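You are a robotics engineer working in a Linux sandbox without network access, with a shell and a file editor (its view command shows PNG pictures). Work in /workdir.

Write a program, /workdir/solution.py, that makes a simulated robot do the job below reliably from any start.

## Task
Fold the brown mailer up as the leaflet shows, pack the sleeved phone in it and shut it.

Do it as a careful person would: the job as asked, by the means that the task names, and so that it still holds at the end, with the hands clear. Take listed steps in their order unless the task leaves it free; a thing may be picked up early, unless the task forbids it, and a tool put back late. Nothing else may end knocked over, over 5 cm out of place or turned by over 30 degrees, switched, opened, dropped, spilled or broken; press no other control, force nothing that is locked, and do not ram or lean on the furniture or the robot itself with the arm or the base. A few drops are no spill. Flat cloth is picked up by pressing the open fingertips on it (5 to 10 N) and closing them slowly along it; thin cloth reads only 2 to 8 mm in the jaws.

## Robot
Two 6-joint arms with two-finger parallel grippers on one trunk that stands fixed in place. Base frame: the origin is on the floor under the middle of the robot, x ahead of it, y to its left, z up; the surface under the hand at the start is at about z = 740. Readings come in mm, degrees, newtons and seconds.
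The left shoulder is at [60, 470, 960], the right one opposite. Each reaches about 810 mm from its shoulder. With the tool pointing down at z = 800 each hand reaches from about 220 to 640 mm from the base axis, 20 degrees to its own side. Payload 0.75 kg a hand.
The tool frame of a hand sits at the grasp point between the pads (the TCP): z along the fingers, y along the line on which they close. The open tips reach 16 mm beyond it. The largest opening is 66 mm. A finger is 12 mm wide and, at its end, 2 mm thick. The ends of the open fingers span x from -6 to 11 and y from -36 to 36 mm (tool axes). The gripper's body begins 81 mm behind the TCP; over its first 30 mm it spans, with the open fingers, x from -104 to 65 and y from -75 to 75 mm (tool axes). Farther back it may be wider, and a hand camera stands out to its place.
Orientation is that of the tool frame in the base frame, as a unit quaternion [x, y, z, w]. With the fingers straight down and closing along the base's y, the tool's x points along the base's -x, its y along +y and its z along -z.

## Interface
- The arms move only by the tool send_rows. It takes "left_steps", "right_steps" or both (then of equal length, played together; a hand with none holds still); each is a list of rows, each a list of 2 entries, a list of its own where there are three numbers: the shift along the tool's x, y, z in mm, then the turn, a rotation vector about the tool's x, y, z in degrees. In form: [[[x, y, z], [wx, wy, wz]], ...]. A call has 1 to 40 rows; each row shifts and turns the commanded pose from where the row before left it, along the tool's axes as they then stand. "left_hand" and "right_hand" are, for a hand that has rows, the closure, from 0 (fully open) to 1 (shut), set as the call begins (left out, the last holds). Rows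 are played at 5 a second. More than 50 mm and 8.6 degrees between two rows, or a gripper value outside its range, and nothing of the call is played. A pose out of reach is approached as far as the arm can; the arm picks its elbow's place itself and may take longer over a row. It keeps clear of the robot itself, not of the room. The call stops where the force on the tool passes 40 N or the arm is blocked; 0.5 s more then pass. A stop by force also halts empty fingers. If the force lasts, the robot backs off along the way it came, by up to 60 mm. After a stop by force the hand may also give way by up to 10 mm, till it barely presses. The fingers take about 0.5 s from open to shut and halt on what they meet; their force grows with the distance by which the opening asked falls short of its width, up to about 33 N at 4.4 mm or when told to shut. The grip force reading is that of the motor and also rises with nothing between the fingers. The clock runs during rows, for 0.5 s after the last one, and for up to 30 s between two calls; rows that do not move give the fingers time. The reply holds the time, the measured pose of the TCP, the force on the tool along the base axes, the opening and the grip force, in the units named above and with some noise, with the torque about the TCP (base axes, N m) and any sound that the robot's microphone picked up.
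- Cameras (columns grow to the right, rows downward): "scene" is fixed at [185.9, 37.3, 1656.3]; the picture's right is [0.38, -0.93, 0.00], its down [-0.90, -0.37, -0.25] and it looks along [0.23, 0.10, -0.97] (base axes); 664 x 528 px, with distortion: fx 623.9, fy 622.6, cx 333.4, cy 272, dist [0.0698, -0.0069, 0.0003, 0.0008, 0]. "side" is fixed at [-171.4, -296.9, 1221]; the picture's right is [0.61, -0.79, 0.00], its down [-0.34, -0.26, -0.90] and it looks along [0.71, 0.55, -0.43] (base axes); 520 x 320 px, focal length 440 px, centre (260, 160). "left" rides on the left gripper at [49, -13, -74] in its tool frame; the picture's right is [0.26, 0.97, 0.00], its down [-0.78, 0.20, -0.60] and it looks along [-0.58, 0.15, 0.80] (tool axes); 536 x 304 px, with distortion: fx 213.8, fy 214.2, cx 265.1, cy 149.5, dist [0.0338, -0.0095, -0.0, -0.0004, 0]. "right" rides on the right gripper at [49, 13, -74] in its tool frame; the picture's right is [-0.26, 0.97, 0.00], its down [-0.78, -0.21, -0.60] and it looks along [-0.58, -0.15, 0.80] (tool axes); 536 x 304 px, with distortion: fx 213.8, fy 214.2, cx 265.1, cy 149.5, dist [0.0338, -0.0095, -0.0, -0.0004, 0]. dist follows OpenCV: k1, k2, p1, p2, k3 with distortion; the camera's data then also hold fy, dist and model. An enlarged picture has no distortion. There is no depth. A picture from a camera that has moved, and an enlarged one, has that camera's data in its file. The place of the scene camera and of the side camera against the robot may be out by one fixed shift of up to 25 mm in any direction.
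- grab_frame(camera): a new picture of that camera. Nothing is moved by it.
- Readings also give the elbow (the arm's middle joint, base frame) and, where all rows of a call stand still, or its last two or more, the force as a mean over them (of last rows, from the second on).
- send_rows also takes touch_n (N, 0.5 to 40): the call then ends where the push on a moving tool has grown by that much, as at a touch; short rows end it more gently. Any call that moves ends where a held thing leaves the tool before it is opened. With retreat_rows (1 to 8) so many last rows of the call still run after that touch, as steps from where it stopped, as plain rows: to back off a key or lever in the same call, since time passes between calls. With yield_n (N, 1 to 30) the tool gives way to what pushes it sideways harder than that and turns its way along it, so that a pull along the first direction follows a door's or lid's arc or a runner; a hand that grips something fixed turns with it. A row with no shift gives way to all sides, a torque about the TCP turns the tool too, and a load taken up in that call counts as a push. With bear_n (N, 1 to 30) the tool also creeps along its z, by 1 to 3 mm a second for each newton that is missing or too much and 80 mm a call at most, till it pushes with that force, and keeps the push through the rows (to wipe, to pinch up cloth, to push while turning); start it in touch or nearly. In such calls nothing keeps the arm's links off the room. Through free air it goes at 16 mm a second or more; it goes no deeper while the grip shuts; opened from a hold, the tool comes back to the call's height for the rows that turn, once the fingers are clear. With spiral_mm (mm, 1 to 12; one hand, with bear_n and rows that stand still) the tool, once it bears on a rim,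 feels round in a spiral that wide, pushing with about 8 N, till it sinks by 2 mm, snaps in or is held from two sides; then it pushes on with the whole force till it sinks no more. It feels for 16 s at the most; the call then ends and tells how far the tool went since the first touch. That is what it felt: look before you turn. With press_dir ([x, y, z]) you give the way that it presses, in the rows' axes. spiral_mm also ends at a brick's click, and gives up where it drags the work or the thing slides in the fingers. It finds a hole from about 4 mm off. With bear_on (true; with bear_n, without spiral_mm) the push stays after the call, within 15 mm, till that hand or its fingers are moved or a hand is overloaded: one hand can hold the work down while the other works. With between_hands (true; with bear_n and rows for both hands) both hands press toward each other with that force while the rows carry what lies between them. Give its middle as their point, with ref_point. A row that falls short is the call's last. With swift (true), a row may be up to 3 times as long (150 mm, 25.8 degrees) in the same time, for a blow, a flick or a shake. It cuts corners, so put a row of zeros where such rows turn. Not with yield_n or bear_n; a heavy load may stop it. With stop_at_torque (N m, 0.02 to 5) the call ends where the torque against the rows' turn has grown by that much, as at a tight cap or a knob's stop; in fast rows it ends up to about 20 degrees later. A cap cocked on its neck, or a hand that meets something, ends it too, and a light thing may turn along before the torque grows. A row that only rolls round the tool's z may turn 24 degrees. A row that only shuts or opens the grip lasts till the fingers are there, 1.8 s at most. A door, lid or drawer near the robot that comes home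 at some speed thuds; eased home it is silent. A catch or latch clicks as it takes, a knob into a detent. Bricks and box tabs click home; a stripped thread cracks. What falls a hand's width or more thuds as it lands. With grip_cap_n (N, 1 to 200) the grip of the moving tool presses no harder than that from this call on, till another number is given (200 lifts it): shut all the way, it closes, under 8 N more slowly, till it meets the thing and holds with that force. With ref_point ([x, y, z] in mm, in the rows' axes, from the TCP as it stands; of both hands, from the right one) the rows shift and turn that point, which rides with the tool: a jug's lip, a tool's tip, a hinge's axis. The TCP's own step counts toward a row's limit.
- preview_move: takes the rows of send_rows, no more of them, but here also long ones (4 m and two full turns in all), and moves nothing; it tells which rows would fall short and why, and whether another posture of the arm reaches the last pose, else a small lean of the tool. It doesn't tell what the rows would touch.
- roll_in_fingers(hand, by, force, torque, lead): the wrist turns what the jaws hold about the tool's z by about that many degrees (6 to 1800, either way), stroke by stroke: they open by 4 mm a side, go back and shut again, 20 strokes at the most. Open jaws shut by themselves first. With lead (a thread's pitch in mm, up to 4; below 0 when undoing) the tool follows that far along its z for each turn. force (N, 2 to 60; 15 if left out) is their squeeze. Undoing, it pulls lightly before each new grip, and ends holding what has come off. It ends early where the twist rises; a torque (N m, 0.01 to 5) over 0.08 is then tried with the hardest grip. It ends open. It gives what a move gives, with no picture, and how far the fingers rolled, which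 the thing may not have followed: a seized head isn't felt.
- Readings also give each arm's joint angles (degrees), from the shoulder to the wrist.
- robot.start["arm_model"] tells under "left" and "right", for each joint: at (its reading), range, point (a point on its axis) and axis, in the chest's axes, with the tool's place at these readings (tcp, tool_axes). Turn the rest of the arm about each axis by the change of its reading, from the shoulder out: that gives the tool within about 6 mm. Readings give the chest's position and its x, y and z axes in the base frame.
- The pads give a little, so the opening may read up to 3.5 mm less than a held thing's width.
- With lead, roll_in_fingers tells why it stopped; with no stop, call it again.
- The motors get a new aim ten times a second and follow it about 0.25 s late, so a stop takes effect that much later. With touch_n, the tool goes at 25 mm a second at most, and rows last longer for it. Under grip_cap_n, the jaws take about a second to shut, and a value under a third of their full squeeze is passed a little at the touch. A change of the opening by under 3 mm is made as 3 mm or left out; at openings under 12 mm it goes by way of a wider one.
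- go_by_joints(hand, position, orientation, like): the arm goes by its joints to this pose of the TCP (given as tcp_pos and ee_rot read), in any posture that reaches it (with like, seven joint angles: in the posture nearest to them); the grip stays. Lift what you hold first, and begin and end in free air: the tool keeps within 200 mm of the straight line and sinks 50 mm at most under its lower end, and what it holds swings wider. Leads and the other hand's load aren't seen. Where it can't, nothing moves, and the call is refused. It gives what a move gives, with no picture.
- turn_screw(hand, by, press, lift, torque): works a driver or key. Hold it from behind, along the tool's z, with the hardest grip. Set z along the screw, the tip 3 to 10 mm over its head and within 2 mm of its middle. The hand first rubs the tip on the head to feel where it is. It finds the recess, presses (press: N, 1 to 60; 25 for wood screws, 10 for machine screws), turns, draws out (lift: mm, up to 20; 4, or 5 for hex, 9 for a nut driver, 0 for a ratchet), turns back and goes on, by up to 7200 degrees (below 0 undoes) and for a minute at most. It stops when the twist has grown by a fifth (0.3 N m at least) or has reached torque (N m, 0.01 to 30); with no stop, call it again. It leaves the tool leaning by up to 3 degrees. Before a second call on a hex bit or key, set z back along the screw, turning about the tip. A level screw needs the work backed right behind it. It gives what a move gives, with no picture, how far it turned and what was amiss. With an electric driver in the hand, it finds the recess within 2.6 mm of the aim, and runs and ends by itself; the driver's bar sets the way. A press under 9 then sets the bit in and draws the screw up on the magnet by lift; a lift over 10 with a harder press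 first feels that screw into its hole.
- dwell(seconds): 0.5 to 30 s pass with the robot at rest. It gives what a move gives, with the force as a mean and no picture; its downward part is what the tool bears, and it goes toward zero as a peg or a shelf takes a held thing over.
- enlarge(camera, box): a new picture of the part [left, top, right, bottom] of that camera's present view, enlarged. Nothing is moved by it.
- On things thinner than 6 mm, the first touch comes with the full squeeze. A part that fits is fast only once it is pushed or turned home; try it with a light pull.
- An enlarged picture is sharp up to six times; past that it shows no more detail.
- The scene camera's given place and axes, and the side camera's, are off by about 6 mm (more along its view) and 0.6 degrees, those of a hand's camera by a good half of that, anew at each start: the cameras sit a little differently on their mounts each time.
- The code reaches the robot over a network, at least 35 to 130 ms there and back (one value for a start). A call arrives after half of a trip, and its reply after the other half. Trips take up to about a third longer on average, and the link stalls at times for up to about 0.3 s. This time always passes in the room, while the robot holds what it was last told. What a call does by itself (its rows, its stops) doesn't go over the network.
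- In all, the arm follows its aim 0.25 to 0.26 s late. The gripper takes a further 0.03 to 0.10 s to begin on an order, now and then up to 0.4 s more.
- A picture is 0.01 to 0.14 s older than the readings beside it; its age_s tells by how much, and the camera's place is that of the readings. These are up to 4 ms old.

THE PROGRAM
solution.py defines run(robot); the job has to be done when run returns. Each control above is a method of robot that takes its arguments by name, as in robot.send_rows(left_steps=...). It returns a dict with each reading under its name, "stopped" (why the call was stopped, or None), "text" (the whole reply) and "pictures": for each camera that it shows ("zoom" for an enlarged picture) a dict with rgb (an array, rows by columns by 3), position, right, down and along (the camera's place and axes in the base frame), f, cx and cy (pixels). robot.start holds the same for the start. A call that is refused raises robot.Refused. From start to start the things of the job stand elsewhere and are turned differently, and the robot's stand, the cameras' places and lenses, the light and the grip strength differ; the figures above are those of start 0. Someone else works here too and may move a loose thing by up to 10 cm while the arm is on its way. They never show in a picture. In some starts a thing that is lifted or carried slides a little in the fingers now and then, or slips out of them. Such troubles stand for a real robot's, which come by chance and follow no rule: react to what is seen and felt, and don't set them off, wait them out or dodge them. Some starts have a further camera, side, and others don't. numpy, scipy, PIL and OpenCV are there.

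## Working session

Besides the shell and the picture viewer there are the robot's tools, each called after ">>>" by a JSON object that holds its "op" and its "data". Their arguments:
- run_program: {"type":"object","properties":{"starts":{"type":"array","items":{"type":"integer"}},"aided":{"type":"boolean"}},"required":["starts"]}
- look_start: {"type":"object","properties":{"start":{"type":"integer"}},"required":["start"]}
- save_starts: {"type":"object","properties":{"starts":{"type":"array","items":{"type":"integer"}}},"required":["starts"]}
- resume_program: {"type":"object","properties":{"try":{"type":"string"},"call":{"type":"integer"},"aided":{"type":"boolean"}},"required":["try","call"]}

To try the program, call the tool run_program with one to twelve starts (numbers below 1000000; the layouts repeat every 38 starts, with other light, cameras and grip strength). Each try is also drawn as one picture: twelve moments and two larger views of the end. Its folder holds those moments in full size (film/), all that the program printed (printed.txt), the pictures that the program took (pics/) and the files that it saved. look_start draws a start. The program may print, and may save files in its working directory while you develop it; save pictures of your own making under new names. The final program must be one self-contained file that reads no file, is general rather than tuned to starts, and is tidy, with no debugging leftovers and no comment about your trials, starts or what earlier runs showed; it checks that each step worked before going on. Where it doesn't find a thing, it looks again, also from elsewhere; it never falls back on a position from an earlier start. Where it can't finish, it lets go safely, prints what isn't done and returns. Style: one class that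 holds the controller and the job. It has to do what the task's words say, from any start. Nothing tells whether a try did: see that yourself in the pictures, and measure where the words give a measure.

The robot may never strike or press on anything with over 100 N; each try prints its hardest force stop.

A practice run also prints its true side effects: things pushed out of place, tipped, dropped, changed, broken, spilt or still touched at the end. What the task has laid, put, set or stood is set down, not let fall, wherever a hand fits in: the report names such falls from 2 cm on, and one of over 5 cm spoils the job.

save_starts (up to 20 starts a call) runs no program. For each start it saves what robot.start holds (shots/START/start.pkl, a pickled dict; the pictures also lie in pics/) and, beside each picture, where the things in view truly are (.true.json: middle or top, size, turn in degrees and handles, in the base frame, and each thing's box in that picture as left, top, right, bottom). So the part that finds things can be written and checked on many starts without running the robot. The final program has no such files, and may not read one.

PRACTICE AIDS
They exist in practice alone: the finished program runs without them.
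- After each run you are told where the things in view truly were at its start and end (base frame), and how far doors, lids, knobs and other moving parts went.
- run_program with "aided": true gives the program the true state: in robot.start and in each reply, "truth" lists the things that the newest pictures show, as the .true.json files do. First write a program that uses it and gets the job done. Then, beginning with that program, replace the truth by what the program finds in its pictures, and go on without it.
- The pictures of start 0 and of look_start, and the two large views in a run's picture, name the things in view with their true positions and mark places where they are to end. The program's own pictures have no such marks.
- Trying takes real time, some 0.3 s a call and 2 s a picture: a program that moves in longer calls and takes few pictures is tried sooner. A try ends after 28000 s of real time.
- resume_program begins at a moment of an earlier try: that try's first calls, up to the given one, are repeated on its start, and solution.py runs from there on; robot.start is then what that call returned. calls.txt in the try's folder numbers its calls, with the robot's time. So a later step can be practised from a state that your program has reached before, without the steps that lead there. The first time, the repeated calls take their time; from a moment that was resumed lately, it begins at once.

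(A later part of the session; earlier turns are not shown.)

```bash
cd /workdir; wc -l src/*.py dev/*.py; ls runs | tail -8
```

```text
   261 src/a_base.py
   269 src/b_vision.py
   194 src/c_motion.py
   168 src/d_look.py
   326 src/e_ops.py
   152 src/f_lid.py
   213 src/g_job.py
     4 src/z_tail.py
    82 dev/arm.py
    43 dev/cal.py
    45 dev/chk.py
   128 dev/core.py
   101 dev/dj.py
    70 dev/dry.py
     9 dev/ed.py
    21 dev/exp14.py
    14 dev/exp15_survey.py
    26 dev/exp19.py
    22 dev/exp23.py
    20 dev/exp25.py
    17 dev/geom.py
  1583 dev/job.py
    86 dev/lib.py
    22 dev/lk.py
    38 dev/model.py
    23 dev/opt.py
    15 dev/plot.py
    42 dev/pnp.py
     4 dev/sheet.py
     8 dev/t1.py
     6 dev/t2.py
    21 dev/t3.py
    55 dev/t4.py
    11 dev/t5.py
    14 dev/t6.py
    27 dev/t_c.py
    18 dev/t_col.py
    13 dev/t_find.py
     7 dev/t_fk.py
    19 dev/t_fr.py
     8 dev/t_fr2.py
    21 dev/t_fr3.py
    14 dev/t_g.py
    13 dev/t_h.py
    23 dev/t_id.py
    10 dev/t_lay.py
    18 dev/t_out.py
     8 dev/t_v.py
  4312 total
079_start41
080_start41
081_start41
082_start42
083_start43
083_start44
083_start45
083_start46
```

```bash
cd /workdir; cat src/a_base.py src/b_vision.py
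```

```text
"""Fold the brown mailer, pack the sleeved phone in it and shut it.

Lengths are in mm, angles in degrees and forces in N. The mailer's frame has its
origin under the middle of the base panel, x along its length and y toward the lid.
"""
import itertools
import math
import re
from types import SimpleNamespace

import cv2
import numpy as np
from scipy.optimize import least_squares
from scipy.spatial.transform import Rotation

inv = np.linalg.inv
norm = np.linalg.norm


# ---------------------------------------------------------------- geometry

def sin(a):
    return np.sin(np.radians(a))


def cos(a):
    return np.cos(np.radians(a))


def wrap(a):
    return (a + 180) % 360 - 180


def rot(x=0., y=0., z=0.):
    """Rotation matrix of a rotation vector."""
    angle = math.sqrt(x * x + y * y + z * z)
    if angle < 1e-9:
        return np.eye(3)
    k = np.array([[0, -z, y], [z, 0, -x], [-y, x, 0]]) / angle
    return np.eye(3) + sin(angle) * k + (1 - cos(angle)) * k @ k


def rotvec(matrix):
    return np.degrees(Rotation.from_matrix(matrix).as_rotvec())


def pose(position=(0, 0, 0), turn=np.eye(3)):
    result = np.eye(4)
    result[:3, :3], result[:3, 3] = turn, position
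    return result


def apply(frame, points):
    return np.asarray(points, float) @ frame[:3, :3].T + frame[:3, 3]


def on_table(x, y, yaw):
    return pose((x, y, TABLE), rot(z=yaw))


def yaw_of(frame):
    return math.degrees(math.atan2(frame[1, 0], frame[0, 0]))


def near(frame, other, mm, degrees):
    return norm(frame[:2, 3] - other[:2, 3]) <= mm and abs(wrap(yaw_of(frame) - yaw_of(other))) <= degrees


def steps(first, last, size):
    """Evenly spaced values after `first` up to `last`, at most `size` apart."""
    return np.linspace(first, last, max(1, math.ceil(abs(last - first) / size)) + 1)[1:]


def between(start, end, mm=8, degrees=3):
    """Poses on the table that lead evenly from one to another, both included."""
    shift, turn = end[:2, 3] - start[:2, 3], wrap(yaw_of(end) - yaw_of(start))
    count = math.ceil(max(1, norm(shift) / mm, abs(turn) / degrees))
    return [on_table(*(start[:2, 3] + shift * t), yaw_of(start) + turn * t) for t in np.linspace(0, 1, count + 1)]


# ---------------------------------------------------------------- the arms

TABLE = 740.
HANDS = ('left', 'right')
SIDE = {'left': 1, 'right': -1}
OTHER = {'left': 'right', 'right': 'left'}
OPEN = 66.
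TIP = np.array([3.5, 0, 16])
JOINT_RANGE = np.array([[-175, 175], [-104, 71], [2, 178], [-175, 175], [11, 126], [-175, 175]])
JOINT_STIFFNESS = np.radians([150, 265, 240, 70, 82, 50])   # N m per degree
# Outer corners of the gripper's rail and cameras, in the tool frame.
GRIPPER = np.array([(x, side * y, z) for x, y, z in ((-35, 75, -81), (25, 75, -81), (-104, 23, -89), (65, 25, -74),
                                                      (22, 45, -64), (30, 30, -200)) for side in (-1, 1)])
SLAB = (182, 845)                                           # front and top of the room that the robot's stand takes
SURVEY = ((40, 80, 0), (50, 80, -70), (10, 65, 0), (60, 55, -50), (105, 55, -30), (90, 55, 40), (60, 60, 100))
CAMERA_MOUNT = {'left': pose((48.7, -12.85, -73.7), rot(-31.14, -23.96, 72.43)),
                'right': pose((48.7, 12.85, -73.7), rot(-25.67, -33.37, 100.79))}


class Trouble(Exception):
    """A move was stopped or cannot be made."""


def links(hand, q):
    """Frames of the six joints and of the tool."""
    s = SIDE[hand]
    frames = [pose((60, 470 * s, 960), rot(z=-s * q[0]))]
    for shift, turn in (((0, 0, 0), rot(y=q[1])), ((59.55, 0, 300), rot(y=q[2] - 90)),
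                        ((200, 0, 0), rot(x=-s * q[3])), ((100, 0, 0), rot(y=q[4])),
                        ((100, 0, 0), rot(x=-s * q[5])), ((99.7, 0, 0), rot(y=90))):
        frames.append(frames[-1] @ pose(shift, turn))
    return frames


def tool_pose(hand, q):
    return links(hand, q)[-1]


def joints_for(hand, target):
    """Joint angles for a tool pose, with the wrist bent downward."""
    s = SIDE[hand]
    upper, slant = math.hypot(59.55, 300), math.degrees(math.atan2(59.55, 300))
    wrist = target[:3, 3] - 199.7 * target[:3, 2] - (60, 470 * s, 960)
    out, far = math.hypot(*wrist[:2]), norm(wrist)
    spread = (upper ** 2 + far ** 2 - 300 ** 2) / (2 * upper * far)
    if spread > 1:
        raise Trouble(f'the {hand} hand cannot reach so far')
    up = math.atan2(wrist[2], out) + math.acos(spread)
    q1 = -s * math.degrees(math.atan2(wrist[1], wrist[0]))
    q2 = 90 - math.degrees(up) - slant
    q3 = 90 - q2 - math.degrees(math.atan2(wrist[2] - upper * math.sin(up), out - upper * math.cos(up)))
    r = (rot(z=-s * q1) @ rot(y=q2 + q3 - 90)).T @ target[:3, :3] @ rot(y=-90)
    return np.array([q1, q2, q3, -s * math.degrees(math.atan2(r[1, 0], -r[2, 0])),
                     math.degrees(math.acos(np.clip(r[0, 0], -1, 1))),
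                     -s * math.degrees(math.atan2(r[0, 1], r[0, 2]))])


def leeway(q):
    """Distance of the nearest joint from the end of its range."""
    return min((q - JOINT_RANGE[:, 0]).min(), (JOINT_RANGE[:, 1] - q).min())


def overdrive(hand, q, heading, force, point):
    """How far to command each joint beyond q to beat sag and friction and to push with a force."""
    frames, s = links(hand, q), SIDE[hand]
    elbow, wrist = (math.hypot(*(frames[i][:2, 3] - frames[0][:2, 3])) / 1000 for i in (2, 4))
    sag = np.array([0, .21 + .25 * elbow + 2.3 * wrist, .21 + .37 * (wrist - elbow), 0, .02, 0])
    friction = np.array([.15, .61 + 1.84 * elbow + .2 * wrist, .41, .14, .17, .17])
    contact = apply(frames[-1], point)
    torque = [sign * np.cross(frame[:3, axis], contact - frame[:3, 3]) @ force / 1000
              for frame, axis, sign in zip(frames, (2, 1, 1, 0, 1, 0), (-s, 1, 1, -s, 1, -s))]
    return heading * friction - sag + torque / JOINT_STIFFNESS


def aim(azimuth, dip, roll=0.):
    """Tool axes with the fingers along an azimuth, dipped below level; at roll 0 the jaws are level."""
    return rot(z=azimuth) @ rot(y=dip - 90) @ np.diag([-1., 1, -1]) @ rot(z=roll)


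def upright(hand, position, heading, lean):
    """Tool axes with the fingers down, leant so that they point away from the shoulder."""
    away = np.asarray(position[:2]) - (60, 470 * SIDE[hand])
    away = away * lean / norm(away)
    return rot(away[1], -away[0]) @ aim(heading, 90)


def leaning(x, y, heading):
    """Tool axes with the fingers down and the wrist leant toward x and y by so many degrees."""
    return rot(-y, x) @ aim(heading, 90)


def facing(position, target, roll):
    """Tool pose that has a target in the free half of its camera's picture."""
    x, y, z = np.asarray(target) - position
    return place(position, aim(math.degrees(math.atan2(y, x)), math.degrees(math.atan2(-z, math.hypot(x, y))), roll) @ rot(y=18))


def place(position, axes, point=TIP):
    """Tool pose that brings a point of the tool to a position."""
    return pose(np.asarray(position, float) - axes @ point, axes)


def fingertip(finger, opening, back=0.):
    """Point on the pad of a finger (+1 or -1 along the tool's y), `back` mm from its end."""
    return np.array([3.5, finger * opening / 2, 16 - back])


def touching(frame, spot, axes, finger=0, opening=0):
    """Tool pose that has one finger, or else the shut fingers, touch a panel's outer face at a spot."""
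    halves = (0, finger) if finger else (-1, 1)
    corners = np.array([(x, half * thick, z) for xs, thick, z in (((-6, 6), 2, 0), ((-13.5, 9), 11, -22))
                        for x in xs for half in halves])
    depth = (corners @ axes.T @ frame[:3, 2]).max()
    return place(apply(frame, spot) - depth * frame[:3, 2], axes, fingertip(finger, opening))


def line(start, end, mm, degrees):
    """Tool poses that take the fingertips straight from one pose to another."""
    turn = rotvec(end[:3, :3] @ start[:3, :3].T)
    first, last = apply(start, TIP), apply(end, TIP)
    count = max(1, math.ceil(norm(last - first) / mm), math.ceil(norm(turn) / degrees))
    return [place(first + (last - first) * t, rot(*turn * t) @ start[:3, :3]) for t in steps(0, count, 1) / count]


# ---------------------------------------------------------------- the mailer

CARD = 2.8
MID = CARD / 2
BLANK_MIDDLE = np.array([0, 43, 0])


def mirrored(half):
    return half + [(-x, y) for x, y in half[::-1] if x]


def die_cut():
    """For each panel: its parent, a point on its crease, the crease's axis and its flat outline."""
    ear = [(90, 56.4), (135.5, 56.6), (139.2, 60.6), (139.2, 81), (114.3, 95.2), (90, 96.8)]
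    inner = [(145.1, 51.2), (187.3, 48.3), (187.3, 38.5), (190.1, 36.7), (190.1, 19.5), (187.3, 17.7)]
    wing = [(82, 101.3), (87.7, 102.4), (93.7, 106), (99.6, 112.3), (105.6, 121), (111.5, 132.3),
            (117.5, 145.8), (117.5, 184.5), (82, 196.8)]
    across = lambda half: half + [(x, -y) for x, y in half[::-1]]
    panels = {
        'base': (None, None, None, mirrored([(93.2, -54), (93.2, 54)])),
        'front': ('base', (0, -54), (-1, 0),
                  mirrored([(0, -88.3), (5.4, -89.7), (9.4, -93.6), (10.8, -99), (90, -99), (90, -54)])),
        'back': ('base', (0, 54), (1, 0), mirrored([(90, 54), (90, 99)])),
        'lid': ('back', (0, 99), (1, 0), mirrored([(82, 99), (82, 203.5)])),
        'tuck': ('lid', (0, 203.5), (1, 0),
                 mirrored([(77.2, 203.5), (77.2, 220.5), (75.5, 229), (70.8, 236), (63.6, 240.8), (55.2, 242.5)]))}
    for hand in HANDS:
        s = -SIDE[hand]
        for name, parent, crease, outline in (
                ('outer', 'base', 93.2, across([(93.2, 54), (98.5, 55.3), (138.2, 55.3)])),
                ('top', f'{hand} outer', 138.2, across([(138.2, 51.2), (145.1, 51.2)])),
                ('inner', f'{hand} top', 145.1, across(inner)),
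                ('front ear', 'front', 90, [(x, -y) for x, y in ear]),
                ('back ear', 'back', 90, ear),
                ('wing', 'lid', 82, wing)):
            panels[f'{hand} {name}'] = (parent, (s * crease, 0), (0, -s), [(s * x, y) for x, y in outline])
    return panels


PANELS = die_cut()


def panel_frames(box, angles):
    """Frames that carry each panel from the flat blank to its place."""
    frames = {'base': box}
    for name, (parent, crease, axis, _) in PANELS.items():
        if parent:
            turn = rot(axis[0] * angles.get(name, 0), axis[1] * angles.get(name, 0))
            pivot = np.array([*crease, MID])
            frames[name] = frames[parent] @ pose(pivot - turn @ pivot, turn)
    return frames


def span(lengths, angles):
    """End of a chain of panels, as inward distance from its first crease and height."""
    slopes = np.cumsum(angles)
    return np.array([-np.dot(lengths, cos(slopes)), MID + np.dot(lengths, sin(slopes))])


# ---------------------------------------------------------------- pictures

# Hues as the logarithms of red and of blue over green.
HUES = {'grey': (0, -.03), 'table': (-.19, -.14), 'card': (.21, -.32), 'paper': (.06, -.15), 'tray': (-.18, .24),
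        'sleeve': (.27, -.02), 'phone': (.6, -.08), 'label': (.08, -.6), 'other': (-.5, .55)}
KIND = {name: index for index, name in enumerate(HUES)}
PHONE_KINDS = ('sleeve', 'phone', 'label')


def camera_frame(picture):
    u, _, v = np.linalg.svd(np.c_[picture['right'], picture['down'], picture['along']])
    return pose(picture['position'], u @ v)


def make_view(picture, frame):
    """A picture with its camera, balanced in colour by the table, and what each pixel shows."""
    rgb = cv2.GaussianBlur(picture['rgb'].astype(np.float32), (0, 0), .7) + 4
    hue = np.log(rgb[..., ::2] / rgb[..., 1:2])
    table = (norm(hue - HUES['table'], axis=2) < .13) & (rgb[..., 1] > 40)
    if table.mean() > .02:
        cast = (np.median(hue[table], axis=0) - HUES['table']).astype(np.float32)
        hue -= cast
        rgb[..., ::2] /= np.exp(cast)
    kinds = np.argmin([((hue - np.float32(known)) ** 2).sum(2) for known in HUES.values()], axis=0).astype(np.uint8)
    bright = np.median(rgb[table, 1]) if table.any() else 120
    kinds[(rgb.max(2) < 25) | (kinds == KIND['paper']) & (rgb[..., 1] < .75 * bright)] = KIND['grey']
    return SimpleNamespace(rgb=rgb, kinds=kinds, bright=bright, frame=frame, centre=np.array([picture['cx'], picture['cy']]) - .5,
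                           focal=np.array([picture['f'], picture.get('fy', picture['f'])]),
                           dist=picture.get('dist', np.zeros(5)))


def project(view, points, frame=None):
    """Pixels of points; those that the lens cannot see land far outside the picture."""
    local = apply(inv(view.frame if frame is None else frame), points)
    seen = norm(local[..., :2], axis=-1) < 1.6 * local[..., 2]
    x, y = np.moveaxis(local[..., :2] / np.where(seen, local[..., 2], 1e9)[..., None], -1, 0)
    k1, k2, p1, p2, k3 = view.dist
    r = x * x + y * y
    bent = np.stack([x * k + 2 * p1 * x * y + p2 * (r + 2 * x * x), y * k + p1 * (r + 2 * y * y) + 2 * p2 * x * y], -1)
    return np.where(seen[..., None], bent * view.focal + view.centre, -1000)


def sample(image, pixels, smooth=True):
    return cv2.remap(image, pixels.astype(np.float32), None, cv2.INTER_LINEAR if smooth else cv2.INTER_NEAREST)


def table_map(view, xs, ys):
    """What a view shows at a grid of places on the table."""
    x, y = np.meshgrid(xs, ys, indexing='ij')
    return sample(view.kinds, project(view, np.stack([x, y, 0 * x + TABLE], -1)), smooth=False)


def search(views, solids, kinds, guess, reach, turns, cell):
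    """The pose near a guess at which some solids best cover the pixels of their kinds, and how well they do."""
    def shadows(view, turn):
        eye, frame = view.frame[:3, 3], guess @ pose(turn=rot(z=turn))
        placed = [apply(frame, solid) - eye for solid in solids]
        return [eye[:2] - guess[:2, 3] + p[:, :2] * (TABLE - eye[2]) / p[:, 2:] for p in placed]

    size = math.ceil((max(norm(np.vstack(shadows(view, turn)), axis=1).max()
                          for view in views for turn in turns[::4]) + 20) / cell)
    offsets = np.arange(-size - reach // cell, size + reach // cell + 1) * cell
    worth = np.array([1 if name in kinds else 0 if name in ('grey', 'paper') else -1 for name in HUES], np.float32)
    maps = [worth[table_map(view, guess[0, 3] + offsets, guess[1, 3] + offsets)] for view in views]
    band = cv2.getStructuringElement(cv2.MORPH_ELLIPSE, (2 * (12 // cell) + 1,) * 2)
    best = (-1, guess)
    for turn in turns:
        scores = []
        for view, seen in zip(views, maps):
            cover = np.zeros((2 * size + 1,) * 2, np.float32)
            for shadow in shadows(view, turn):
                cv2.fillConvexPoly(cover, cv2.convexHull(np.int32((shadow[:, ::-1] / cell + size) * 16)), 1, shift=4)
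            wide = cv2.dilate(cover, band)
            scores.append(cv2.matchTemplate(seen, 2 * cover - wide, cv2.TM_CCORR) / wide.sum())
        i, j = np.unravel_index(np.argmax(sum(scores)), scores[0].shape)
        total = sum(score[i, j] for score in scores)
        if total > best[0]:
            best = total, on_table(guess[0, 3] + offsets[size + i], guess[1, 3] + offsets[size + j], yaw_of(guess) + turn)
    return best[1], best[0]


def block(half_x, half_y, bottom, top):
    return np.array([(x, y, z) for x in (-half_x, half_x) for y in (-half_y, half_y) for z in (bottom, top)], float)


TRAY = block(65, 95, 0, 11)
PHONE = block(28, 63, 4, 28)


def mailer_solids(angles):
    frames = panel_frames(np.eye(4), angles)
    return [apply(frames[name], [(x, y, MID) for x, y in panel[3]]) for name, panel in PANELS.items()]


def blank_map():
    """The number of the panel at every half millimetre of the flat blank, 0 beside it."""
    image = np.zeros((760, 880), np.uint8)
    for number, panel in enumerate(PANELS.values(), 1):
        cv2.fillPoly(image, [np.int32((np.array(panel[3]) + BLANK_CORNER) * 32)], number, shift=4)
    return image


def rim_samples():
    """Points along the outlines of the panels: their panel, their place and their outward normal."""
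    samples = []
    for index, panel in enumerate(PANELS.values()):
        corners = np.array([(x, y, 0.) for x, y in panel[3]])
        following = np.roll(corners, -1, axis=0)
        up = np.array([0, 0, np.sign(np.cross(corners, following)[:, 2].sum())])
        for a, b in zip(corners, following):
            count = round(norm(b - a) / 5)
            samples += [(index, a + (b - a) * (i + .5) / count, np.cross(b - a, up) / norm(b - a)) for i in range(count)]
    return [np.array(column) for column in zip(*samples)]


BLANK_CORNER = np.array([220, 120])
BLANK = blank_map()
RIM_PANEL, RIM_POINT, RIM_NORMAL = rim_samples()


def frame_stack(box, angles):
    return np.array(list(panel_frames(box, angles).values()))


def carried(frames, points):
    return np.einsum('nij,nj->ni', frames[:, :3, :3], points) + frames[:, :3, 3]


def hit(number, frame, eye, rays, face):
    """How far along each ray from the eye a panel lies; infinite for the rays that pass it."""
    start, ways = (eye - frame[:3, 3]) @ frame[:3, :3], rays @ frame[:3, :3]
    far = (face - start[2]) / (ways[:, 2] + 1e-9)
    x, y = (np.clip((start[i] + BLANK_CORNER[i] + far * ways[:, i]) * 2 + .5, 0, BLANK.shape[1 - i] - 1).astype(int) for i in (0, 1))
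    return np.where((BLANK[y, x] == number) & (far > 0), far, np.inf)


def first_hit(frames, eye, rays):
    return np.min([hit(number, frame, eye, rays, face) for number, frame in enumerate(frames, 1) for face in (0, CARD)], axis=0)


def judge(view, middle):
    """A function that tells how badly some panel frames explain a view: by card in the wrong
    place, and by changes of shade within a panel."""
    eye = view.frame[:3, 3]
    grid = np.mgrid[-230:231:5, -230:231:5].reshape(2, -1).T
    points = middle + grid @ np.linalg.svd([middle - eye])[2][1:]
    pixels = project(view, points)[None]
    kinds, shade = sample(view.kinds, pixels, smooth=False)[0], np.log(sample(view.rgb, pixels)[0, :, 0] + 8)
    plain = np.isin(kinds, (KIND['card'], KIND['table'], KIND['tray']))
    rays, card, shade = points[plain] - eye, kinds[plain] == KIND['card'], shade[plain]
    known = {}

    def cost(frames):
        depths = [np.full(len(rays), 1e9)]
        for number, frame in enumerate(frames, 1):
            if number not in known or (known[number][0] != frame).any():
                known[number] = frame, hit(number, frame, eye, rays, MID)
            depths.append(known[number][1])
        panel = np.argmin(depths, axis=0)
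        both = card & (panel > 0)
        means = np.bincount(panel[both], shade[both]) / np.bincount(panel[both]).clip(1)
        return (card != (panel > 0)).sum() + np.minimum(((shade[both] - means[panel[both]]) / .5) ** 2, .7).sum()

    return cost


def bend_to_match(views, box, angles, creases):
    """The pose of the mailer, and the angles of some creases, that explain the views best."""
    judges = [judge(view, apply(box, BLANK_MIDDLE + (0, 0, 40))) for view in views]

    def state(x):
        return box @ pose((x[0], x[1], 0), rot(z=x[2] / 2)), {**angles, **dict(zip(creases, x[3:]))}

    def cost(x):
        frames = frame_stack(*state(x))
        return sum(one(frames) for one in judges) + .05 * abs(x - old).sum()

    old = np.array([0, 0, 0] + [angles[name] for name in creases], float)
    grid = np.linspace(0, 90, (1, 19, 10, 6)[len(creases)])
    best = min([old] + [np.r_[0, 0, 0, shape] for shape in itertools.product(grid, repeat=len(creases))], key=cost)
    least, moves = cost(best), np.eye(len(old))
    moves = np.vstack([moves, moves[3:-1] - moves[4:]])
    for size in (12, 6, 6, 3, 3):
        for move in np.vstack([moves, -moves]) * size:
            while (trial := cost(best + move)) < least:
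                best, least = best + move, trial
    return state(best)


def contour(view, frame, frames):
    """The edges of the mailer that stand out in a view: for each sample its panel, its place on the
    panel, its pixel, the way out across it, and whether more card lies behind it."""
    eye, own = frame[:3, 3], frames[RIM_PANEL]
    local = np.einsum('nji,nj->ni', own[:, :3, :3], eye - own[:, :3, 3]) - RIM_POINT
    above = local[:, 2] > MID
    points = RIM_POINT + np.outer(above != ((local * RIM_NORMAL).sum(1) > 0), (0, 0, CARD))
    places = carried(own, points)
    rays, along = places - eye, carried(own, points + np.cross(RIM_NORMAL, (0, 0, 1))) - places
    out = np.cross(rays, along)
    out *= (np.sign((out * (places - carried(own, RIM_POINT - 3 * RIM_NORMAL + (0, 0, MID)))).sum(1)) / norm(out, axis=1))[:, None]
    distance = norm(rays, axis=1)
    gap = np.min([(first_hit(frames, eye, rays + out * mm) - 1) * distance for mm in (1, 4.5)], axis=0)
    pixels = project(view, places, frame)
    tangent = project(view, places + along, frame) - pixels
    across = np.c_[tangent[:, 1], -tangent[:, 0]] / (norm(tangent, axis=1, keepdims=True) + 1e-9)
    across *= np.sign((across * (project(view, places + out, frame) - pixels)).sum(1))[:, None]
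    keep = (gap > 5) & (pixels > 3).all(1) & (pixels < np.array(view.kinds.shape[::-1]) - 4).all(1)
    return RIM_PANEL[keep], points[keep], pixels[keep], across[keep], np.isfinite(gap[keep])


def edge_offsets(view, pixels, across, inner, reach):
    """How far across each expected edge the picture has one, in pixels, and how clearly."""
    ticks = np.arange(-reach - 3, reach + 3.1, .5)
    spots = pixels[:, None] + across[:, None] * ticks[:, None]
    rgb, kinds = sample(view.rgb, spots), sample(view.kinds, spots, smooth=False)
    red, light = rgb[..., 0] - rgb[..., 1], rgb.sum(2)
    level = light[:, 4:-8] + light[:, 8:-4] + 60
    outline = (red[:, 4:-8] - red[:, 8:-4]) / level * 25 * (kinds[:, 12:] == KIND['table'])
    shading = abs(light[:, 4:-8] - light[:, 8:-4]) / level * 6 * (kinds[:, 12:] == KIND['card'])
    strength = np.where(inner[:, None], shading, outline) * (kinds[:, :-12] == KIND['card'])
    ticks, rows = ticks[6:-6], np.arange(len(pixels))
    peak = np.clip(np.argmax(strength / (1 + (ticks / reach) ** 2), axis=1), 1, len(ticks) - 2)
    before, at, after = (strength[rows, peak + i] for i in (-1, 0, 1))
    fine = np.clip((before - after) / np.minimum(before - 2 * at + after, -1e-6), -1, 1) / 4
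    open_to_view = np.isin(kinds[:, [0, -1]], (KIND['card'], KIND['table'])).all(1)
    return ticks[peak] + fine, np.clip(2 * at - .3, 0, 1), open_to_view


def fit(views, box, angles, slack, reaches):
    """Move the mailer, its creases and the cameras till the model's edges lie on those in the views. The slack
    tells how far 'box' and 'camera' (mm, degrees) and each named crease may be off. Gives the box,
    the angles, the cameras' frames and the share of the unhidden outline that was found in place."""
    creases = [name for name in slack if name in PANELS]
    sigma = np.r_[np.array(slack['box'])[[0, 0, 1]], [slack[name] for name in creases],
                  np.tile(np.repeat(slack['camera'], 3), len(views))]

    def state(x):
        moves = x[3 + len(creases):].reshape(-1, 6)
        return (box @ pose((x[0], x[1], 0), rot(z=x[2])),
                {**angles, **{name: angles[name] + change for name, change in zip(creases, x[3:])}},
                [view.frame @ pose(move[:3], rot(*move[3:])) for view, move in zip(views, moves)])

    def misses(x):
        *shape, cameras = state(x)
        frames = frame_stack(*shape)
        return np.concatenate([((project(view, carried(frames[panels], points), camera) - targets) * across).sum(1)
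                               for view, camera, (panels, points, targets, across, *_) in zip(views, cameras, edges)])

    x = np.zeros(len(sigma))
    for reach in reaches:
        *shape, cameras = state(x)
        edges = []
        for view, camera in zip(views, cameras):
            panels, points, pixels, across, inner = contour(view, camera, frame_stack(*shape))
            offsets, clear, shown = edge_offsets(view, pixels, across, inner, reach) if len(panels) else (inner,) * 3
            edges.append((panels, points, pixels + across * offsets[:, None], across, clear, inner, shown & ~inner))
        clear, inner, outline = (np.concatenate([edge[i] for edge in edges]) for i in (4, 5, 6))
        miss = misses(x)
        slopes = np.array([(misses(x + step) - miss) / .01 for step in np.eye(len(x)) * .01]).T
        change = np.zeros(len(x))
        for _ in range(5):
            weights = clear * np.where(inner, .3, 1) / (1 + ((miss + slopes @ change) * 4 / reach) ** 2) / reach
            change = -np.linalg.solve(slopes.T @ (slopes * weights[:, None]) + np.diag(sigma ** -2.),
                                      slopes.T @ (weights * miss) + x / sigma ** 2)
        x += change
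    return (*state(x), ((abs(misses(x)) < 1.2) & (clear > .2) & outline).sum() / max(120, outline.sum()))
```

```bash
cd /workdir; cat src/c_motion.py src/d_look.py
```

```text
class MailerJob:
    """The controller of both arms and the job that they do."""

    def __init__(self, robot):
        self.robot = robot
        self.reply = robot.start
        self.zero = {h: np.zeros(6) for h in HANDS}       # true joint angles minus their readings
        self.mount = dict(CAMERA_MOUNT)
        self.command, self.goal, self.heading, self.force = {}, {}, {}, {}
        self.contact = {h: TIP for h in HANDS}            # the point of each tool that pushes
        self.opening = {h: OPEN for h in HANDS}
        self.gate = {h: None for h in HANDS}              # where a hand at work came in
        for hand in HANDS:
            self.adopt(hand)
        self.scene_frame, self.overview, self.surveys = None, None, []
        self.far = 520.                                   # where the leaflet stands
        self.box = self.tray = self.tray_place = self.phone = None
        self.angle = dict.fromkeys(PANELS, 0.)
        self.fixed = {'base'}                             # panels that can turn no more
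        self.clicks, self.tray_moved = 0, False

    # ------------------------------------------------------------ moving the arms

    def read_pose(self, hand):
        return pose(self.reply[hand + '_tcp_pos'], Rotation.from_quat(self.reply[hand + '_ee_rot']).as_matrix())

    def joints(self, hand):
        return joints_for(hand, self.read_pose(hand)) + self.zero[hand]

    def where(self, hand):
        """The true pose of a tool."""
        return tool_pose(hand, self.joints(hand))

    def wanted(self, hand):
        return tool_pose(hand, self.goal[hand])

    def adopt(self, hand):
        """Take the measured pose as the commanded one."""
        self.command[hand], self.goal[hand] = self.read_pose(hand), self.joints(hand)
        self.heading[hand], self.force[hand] = np.zeros(6), np.zeros(3)

    def solve(self, hand, target):
        q = joints_for(hand, target)
        if leeway(q) < 0:
            raise Trouble(f'a joint of the {hand} arm would pass its range')
        return q

    def room(self, hand, poses):
        """How far some tool poses keep from the ends of the joints' ranges, the stand and the leaflet."""
        least = np.inf
        for target in poses:
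            x, _, z = apply(target, GRIPPER).T
            clear = min(np.maximum(x - SLAB[0], z - SLAB[1]).min(), (self.far + .5 * (z - TABLE) - x).min())
            try:
                least = min(least, leeway(joints_for(hand, target)), clear / 2)
            except Trouble:
                return -99
        return least

    def commands(self, hand, path, forces=None):
        """The poses to command for a path of joint angles, pushing with the given forces (base axes)."""
        poses = []
        for q, force in zip(path, forces or [self.force[hand]] * len(path)):
            if abs(q - self.goal[hand]).max() > 60:
                raise Trouble(f'the {hand} wrist would flip')
            self.heading[hand] = np.clip(self.heading[hand] + (q - self.goal[hand]) / .04, -1, 1)
            self.goal[hand], self.force[hand] = q, np.asarray(force, float)
            extra = overdrive(hand, q, self.heading[hand], self.force[hand], self.contact[hand])
            poses.append(tool_pose(hand, q - self.zero[hand] + extra))
        return poses

    def send(self, commands, loaded=False, **options):
        """Play equally long lists of commanded poses for one hand or both. Card that slides
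        out of the jaws ends a call; unless the hand is loaded, the move then goes on."""
        todo = [dict(zip(commands, poses)) for poses in zip(*commands.values())]
        while todo:
            rows, origin = {hand: [] for hand in todo[0]}, []
            for index, poses in enumerate(todo):
                changes = [inv(self.command[hand]) @ poses[hand] for hand in poses]
                parts = max(math.ceil(max(norm(c[:3, 3]) / 49, norm(rotvec(c[:3, :3])) / 8.5, 1)) for c in changes)
                if len(origin) + parts > 40:
                    break
                origin += [index] * parts
                for (hand, target), change in zip(poses.items(), changes):
                    shift, turn = change[:3, 3] / parts, rotvec(change[:3, :3]) / parts
                    rows[hand] += [[(rot(*turn * i).T @ shift).tolist(), turn.tolist()] for i in range(parts)]
                    self.command[hand] = target
            self.reply = self.robot.send_rows(**{hand + '_steps': rows[hand] for hand in rows}, **options)
            self.clicks += str(self.reply.get('heard')).count('click')
            cause = self.reply['stopped'] or next((key for key in self.reply if 'out of reach' in key), None)
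            if not cause:
                todo = todo[origin[-1] + 1:]
            elif 'left the tool' in cause and not loaded:
                row = re.search(r'row (\d+)', cause)
                done = origin[min(int(row[1]), len(origin)) - 1] if row else origin[-1]
                todo = [{**self.command, **poses} for poses in todo[done:]]
                self.command = {hand: self.read_pose(hand) for hand in HANDS}
            else:
                for hand in HANDS:
                    self.adopt(hand)
                raise Trouble(cause)

    def play(self, hand, path, forces=None, grip=None, **options):
        """Go through joint angles, one a row."""
        if grip is not None:
            options[hand + '_hand'] = 1 - grip / OPEN
            self.opening[hand] = grip
        self.send({hand: self.commands(hand, path, forces)}, **options)

    def follow(self, hand, poses, forces=None, **options):
        """Go through tool poses and let the arm settle at the last."""
        path = [self.solve(hand, target) for target in poses]
        self.play(hand, path + path[-1:], forces and list(forces) + list(forces)[-1:], **options)

    def glide(self, hand, target, mm=25, degrees=7, **options):
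        self.follow(hand, line(self.wanted(hand), target, mm, degrees), **options)

    def shift(self, hand, vector, mm=25, **options):
        self.glide(hand, pose(vector) @ self.wanted(hand), mm, **options)

    def stay(self, hand, rows=4, force=None, **options):
        """Keep the pose while the force changes or the fingers move."""
        before = self.force[hand]
        after = before if force is None else np.array(force, float)
        self.play(hand, [self.goal[hand]] * rows, [before + (after - before) * min(1, (i + 1) / 3) for i in range(rows)], **options)

    def swing(self, hand, target, **options):
        """Go to a pose by the joints, through free air."""
        start, end = self.goal[hand], self.solve(hand, target)
        count = max(1, math.ceil((abs(end - start) / (6, 6, 6, 10, 8, 12)).max()))
        path = [start + (end - start) * t for t in steps(0, count, 1) / count] + [end]
        self.play(hand, path, [np.zeros(3)] * len(path), **options)

    def jump(self, hand, target):
        """Go to a pose by the robot's own joint move, which also sets the command anew."""
        q = self.solve(hand, target)
        command = tool_pose(hand, q - self.zero[hand])
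        self.reply = self.robot.go_by_joints(
            hand=hand, position=command[:3, 3].tolist(),
            orientation=Rotation.from_matrix(command[:3, :3]).as_quat().tolist(),
            like=np.insert(q - self.zero[hand], 2, 0).tolist())
        self.adopt(hand)
        self.command[hand], self.goal[hand] = command, q

    def wait(self, seconds):
        self.reply = self.robot.dwell(seconds=seconds)

    def rest_pose(self, hand):
        return facing(np.array([240., 300 * SIDE[hand], 950]), (365, 0, 780), 0)

    def enter(self, hand, target, opening, out=120, up=80):
        """Come to a pose near the work from above and from the hand's own side."""
        self.gate[hand] = gate = pose((0, out * SIDE[hand], up)) @ target
        self.swing(hand, gate, grip=opening)
        self.glide(hand, target)
        if self.gate[OTHER[hand]] is None:
            self.check_still()

    def leave(self, hand, up=0):
        """Lift off the work, go out the way the hand came in, and rest."""
        if up:
            self.stay(hand, 3, force=(0, 0, 0))
            self.shift(hand, (0, 0, up), 12)
        if self.gate[hand] is not None:
            self.glide(hand, self.gate[hand])
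            self.gate[hand] = None
        self.contact[hand] = TIP
        self.swing(hand, self.rest_pose(hand), grip=OPEN)
        self.jump(hand, self.rest_pose(hand))

    def withdraw(self):
        """Let go, draw both hands back along their fingers and rest them."""
        for hand in sorted(HANDS, key=lambda hand: -self.where(hand)[2, 3]):
            self.gate[hand] = None
            if norm(self.where(hand)[:3, 3] - self.rest_pose(hand)[:3, 3]) < 25:
                continue
            try:
                self.goal[hand] = self.joints(hand)
                self.stay(hand, force=(0, 0, 0), grip=min(OPEN, self.reply[hand + '_opening'] + 12), grip_cap_n=200)
                self.shift(hand, -50 * self.wanted(hand)[:3, 2], 10)
                self.shift(hand, (0, 90 * SIDE[hand], 70))
            except (Trouble, self.robot.Refused) as trouble:
                print(f'drawing the {hand} hand back: {trouble}')
            self.jump(hand, self.rest_pose(hand))
            self.contact[hand] = TIP

    def press(self, hand, target, force):
        """Set the fingertips down where a pose has them touch, and bear on that surface."""
        self.glide(hand, pose((0, 0, 6)) @ target, 10)
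        self.glide(hand, pose((0, 0, -2)) @ target, 2)
        self.goal[hand] = self.joints(hand)
        self.stay(hand, force=(0, 0, -force))

    # ------------------------------------------------------------ looking

    def take(self, name, reply, key):
        """A view from a picture of a camera, with the camera where it truly is."""
        picture = reply['pictures'][key]
        view = make_view(picture, camera_frame(picture))
        if name in HANDS:
            view.readings = joints_for(name, view.frame @ inv(CAMERA_MOUNT[name]))
            view.frame = tool_pose(name, view.readings + self.zero[name]) @ self.mount[name]
        elif self.scene_frame is not None:
            view.frame = self.scene_frame
        return view

    def view(self, name):
        view = self.take(name, self.robot.grab_frame(camera=name), name)
        if name == 'scene':
            self.overview = view
        return view

    def close_view(self, hand, point, half_width):
        """An enlarged view of the surroundings of a point."""
        picture = self.robot.start['pictures'][hand]
        x, y, depth = apply(inv(self.where(hand) @ self.mount[hand]), point)
        size = np.array(picture['rgb'].shape[1::-1])
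        half = np.minimum(picture['f'] * half_width / depth * np.array([1, .8]), size / 2)
        middle = np.clip(np.array([picture['cx'], picture['cy']]) + picture['f'] * np.array([x, y]) / depth, half, size - half)
        return self.take(hand, self.robot.enlarge(camera=hand, box=np.r_[middle - half, middle + half].astype(int).tolist()), 'zoom')

    def find_blank(self):
        """Find the flat blank anywhere on the table: from above, else with the hands' cameras."""
        for name in ('scene',) + HANDS:
            view = self.view(name)
            box, quality = search([view], mailer_solids({}), ('card',), on_table(380, 60, 0), 360, np.arange(0, 360, 4), 6)
            if quality > .35:
                self.box, *_, share = fit([view], box, self.angle, {'box': (20, 5), 'camera': (.1, .01)}, (8, 4, 2, 2))
                if share > .35:
                    return view
        raise Trouble('the blank was not found')

    def survey(self):
        """Photograph the flat blank from many postures, and learn from that where the arms and cameras truly are."""
        for _ in range(3):
            self.find_blank()
            before, shots = self.box, []
            centre = apply(before, BLANK_MIDDLE)
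            for hand in HANDS:
                s = SIDE[hand]
                anchor = np.array([np.clip(centre[0], 330, 390), s * np.clip(s * centre[1], 30, 230), TABLE])
                for azimuth, dip, roll in SURVEY:
                    spot = anchor - aim(-s * azimuth, dip)[:, 2] * (140 + .4 * norm(anchor - centre))
                    target = facing(spot, centre, s * roll)
                    if self.room(hand, [target]) > 3:
                        self.swing(hand, target)
                        self.stay(hand, 1)
                        shots += self.locate_camera(hand)
                self.leave(hand)
            scene = self.find_blank()
            if norm(self.box[:3, 3] - before[:3, 3]) < 3 and min(sum(shot[0] == h for shot in shots) for h in HANDS) >= 3:
                self.surveys.append((before, shots))
                self.adjust(scene)
                return
        raise Trouble('the cameras could not be matched to the blank')

    def locate_camera(self, hand):
        """The joint readings of a hand and the frame of its camera over the blank, if it sees enough."""
        view = self.view(hand)
        box, _ = search([view], mailer_solids({}), ('card',), self.box, 90, np.arange(-12, 13, 2), 4)
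        _, _, (frame,), share = fit([view], box, self.angle, {'box': (.01, .01), 'camera': (20, 6)}, (16, 8, 4, 2, 2, 2))
        self.note('shot', hand, share)
        return [(hand, view.readings, inv(box) @ frame)] if share > .4 else []

    def adjust(self, scene):
        """Solve for the zeros of the joints, the mounts of the cameras and the places of the surveyed blanks."""
        def unpack(x):
            zeros = dict(zip(HANDS, (x[:6], x[12:18])))
            mounts = {hand: CAMERA_MOUNT[hand] @ pose(m[:3], rot(*m[3:])) for hand, m in zip(HANDS, (x[6:12], x[18:24]))}
            return zeros, mounts, [box @ pose((a, b, 0), rot(z=c)) for (box, _), (a, b, c) in zip(self.surveys, x[24:].reshape(-1, 3))]

        def misses(x):
            zeros, mounts, boxes = unpack(x)
            rows = [.4 * x / sigma]
            for box, (_, shots) in zip(boxes, self.surveys):
                for hand, q, frame in shots:
                    seen, expected = box @ frame, tool_pose(hand, q + zeros[hand]) @ mounts[hand]
                    rows += [apply(seen - expected, (0, 0, 110)), 2 * rotvec(seen[:3, :3] @ expected[:3, :3].T)]
            return np.concatenate(rows)

        sigma = np.array(([.5, .7, .7, 2, 2, 2] + [2.5] * 3 + [.3] * 3) * 2 + [30, 30, 5] * len(self.surveys))
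        result = least_squares(misses, np.zeros(len(sigma)), loss='soft_l1', f_scale=1.5, x_scale=sigma)
        self.note('adjust', result.fun[len(sigma):].std(), result.x)
        zeros, self.mount, boxes = unpack(result.x)
        for hand in HANDS:
            self.goal[hand] = self.goal[hand] + zeros[hand] - self.zero[hand]
        self.zero = zeros
        scene.frame = camera_frame(self.robot.start['pictures']['scene'])
        seen, *_ = fit([scene], search([scene], mailer_solids({}), ('card',), boxes[-1], 90, np.arange(-4, 5), 3)[0],
                       self.angle, {'box': (20, 5), 'camera': (.1, .01)}, (6, 3, 2))
        scene.frame = boxes[-1] @ inv(seen) @ scene.frame
        self.box, _, (self.scene_frame,), _ = fit([scene], boxes[-1], self.angle, {'box': (.01, .01), 'camera': (15, .6)}, (3, 2, 2))

    def find_leaflet(self):
        """Learn how far the table is free ahead."""
        xs = np.arange(420, 760, 4)
        kinds = table_map(self.view('scene'), xs, np.arange(-260, 460, 4))
        paper = cv2.morphologyEx(np.uint8(kinds == KIND['paper']), cv2.MORPH_OPEN, np.ones((3, 3), np.uint8))
        count, labels, stats, _ = cv2.connectedComponentsWithStats(cv2.dilate(paper, np.ones((5, 5), np.uint8)))
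        large = [i for i in range(1, count) if stats[i, cv2.CC_STAT_AREA] > 600]
        self.far = min([xs[(paper & (labels == i)).any(1)].min() for i in large] + [xs[-1]])

    def find_thing(self, name, solids, kinds):
        """Find a thing on the table: from above, else with the right hand's camera from several places."""
        for y in (None, -330, -200, -60):
            view = self.view('scene') if y is None else self.view_down((380, y), 260)
            found, quality = search([view], solids, kinds, on_table(380, -150, 0), 360, np.arange(0, 180, 6), 6)
            self.note(name, found[:2, 3], yaw_of(found), quality)
            if quality > .3:
                return search([view], solids, kinds, found, 14, np.arange(-6, 7, 1.5), 2)[0]
        raise Trouble(f'the {name} was not found')

    def view_down(self, spot, height):
        """A view from the right hand, held over a spot on the table."""
        x, y = spot
        self.swing('right', facing(np.array([x - 35, y, TABLE + height]), (x, y, TABLE), 0), grip=OPEN)
        self.stay('right', 2)
        view = self.view('right')
        self.leave('right')
        return view

    def find_tray(self):
        self.tray = self.find_thing('tray', [TRAY], ('tray',) + PHONE_KINDS)

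    def find_phone(self):
        self.phone = self.find_thing('phone', [PHONE], PHONE_KINDS)

    def measure_phone(self):
        """Find the phone, then measure its place from close by."""
        self.find_phone()
        view = self.view_down(self.phone[:2, 3], 170)
        self.phone = search([view], [PHONE], PHONE_KINDS, self.phone, 60, np.arange(-20, 21, 4), 3)[0]
        self.phone = search([view], [PHONE], PHONE_KINDS, self.phone, 5, np.arange(-4, 5), 1)[0]

    def look(self, *creases):
        """Find the mailer's place and the angles of its creases anew; the named ones may have turned far."""
        free = [hand for hand in HANDS if self.gate[hand] is None]
        for camera, reach, turn in [('scene', 132, 40), ('scene', 320, 180)] + [(hand, 320, 180) for hand in free]:
            first = self.view(camera)
            box, _ = search([first], mailer_solids(self.angle), ('card',), self.box, reach, np.arange(-turn, turn + 1, 4), 4)
            views = [first] + [self.close_view(hand, apply(box, (0, 40, 50)), 230) for hand in free]
            box, angles = bend_to_match(views, box, self.angle, creases)
            frames = panel_frames(box, angles)
            slack = {name: 10 if name in creases else .5 if frames[name][2, 2] > .998 else 3 for name in PANELS if name not in self.fixed}
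            box, angles, _, share = fit(views, box, angles, {**slack, 'box': (8, 4), 'camera': (1, .25)}, (8, 5, 3, 2, 2))
            self.share = share
            if share > .6:
                self.box, self.angle = box, angles
                return
        raise Trouble('the mailer was not found')

    def check_still(self):
        """Make sure that nothing has been moved since the last look from above."""
        before, now = self.overview, self.view('scene')
        things = np.isin(before.kinds, [KIND[name] for name in ('card', 'tray') + PHONE_KINDS])
        bare = np.isin(now.kinds, (KIND['table'], KIND['tray'])) & (now.kinds != before.kinds) & (now.rgb[..., 1] > .6 * now.bright)
        count = cv2.erode(np.uint8(things & bare), np.ones((4, 4), np.uint8)).sum()
        self.still = count
        if count > 80:
            raise Trouble('something was moved meanwhile')
```

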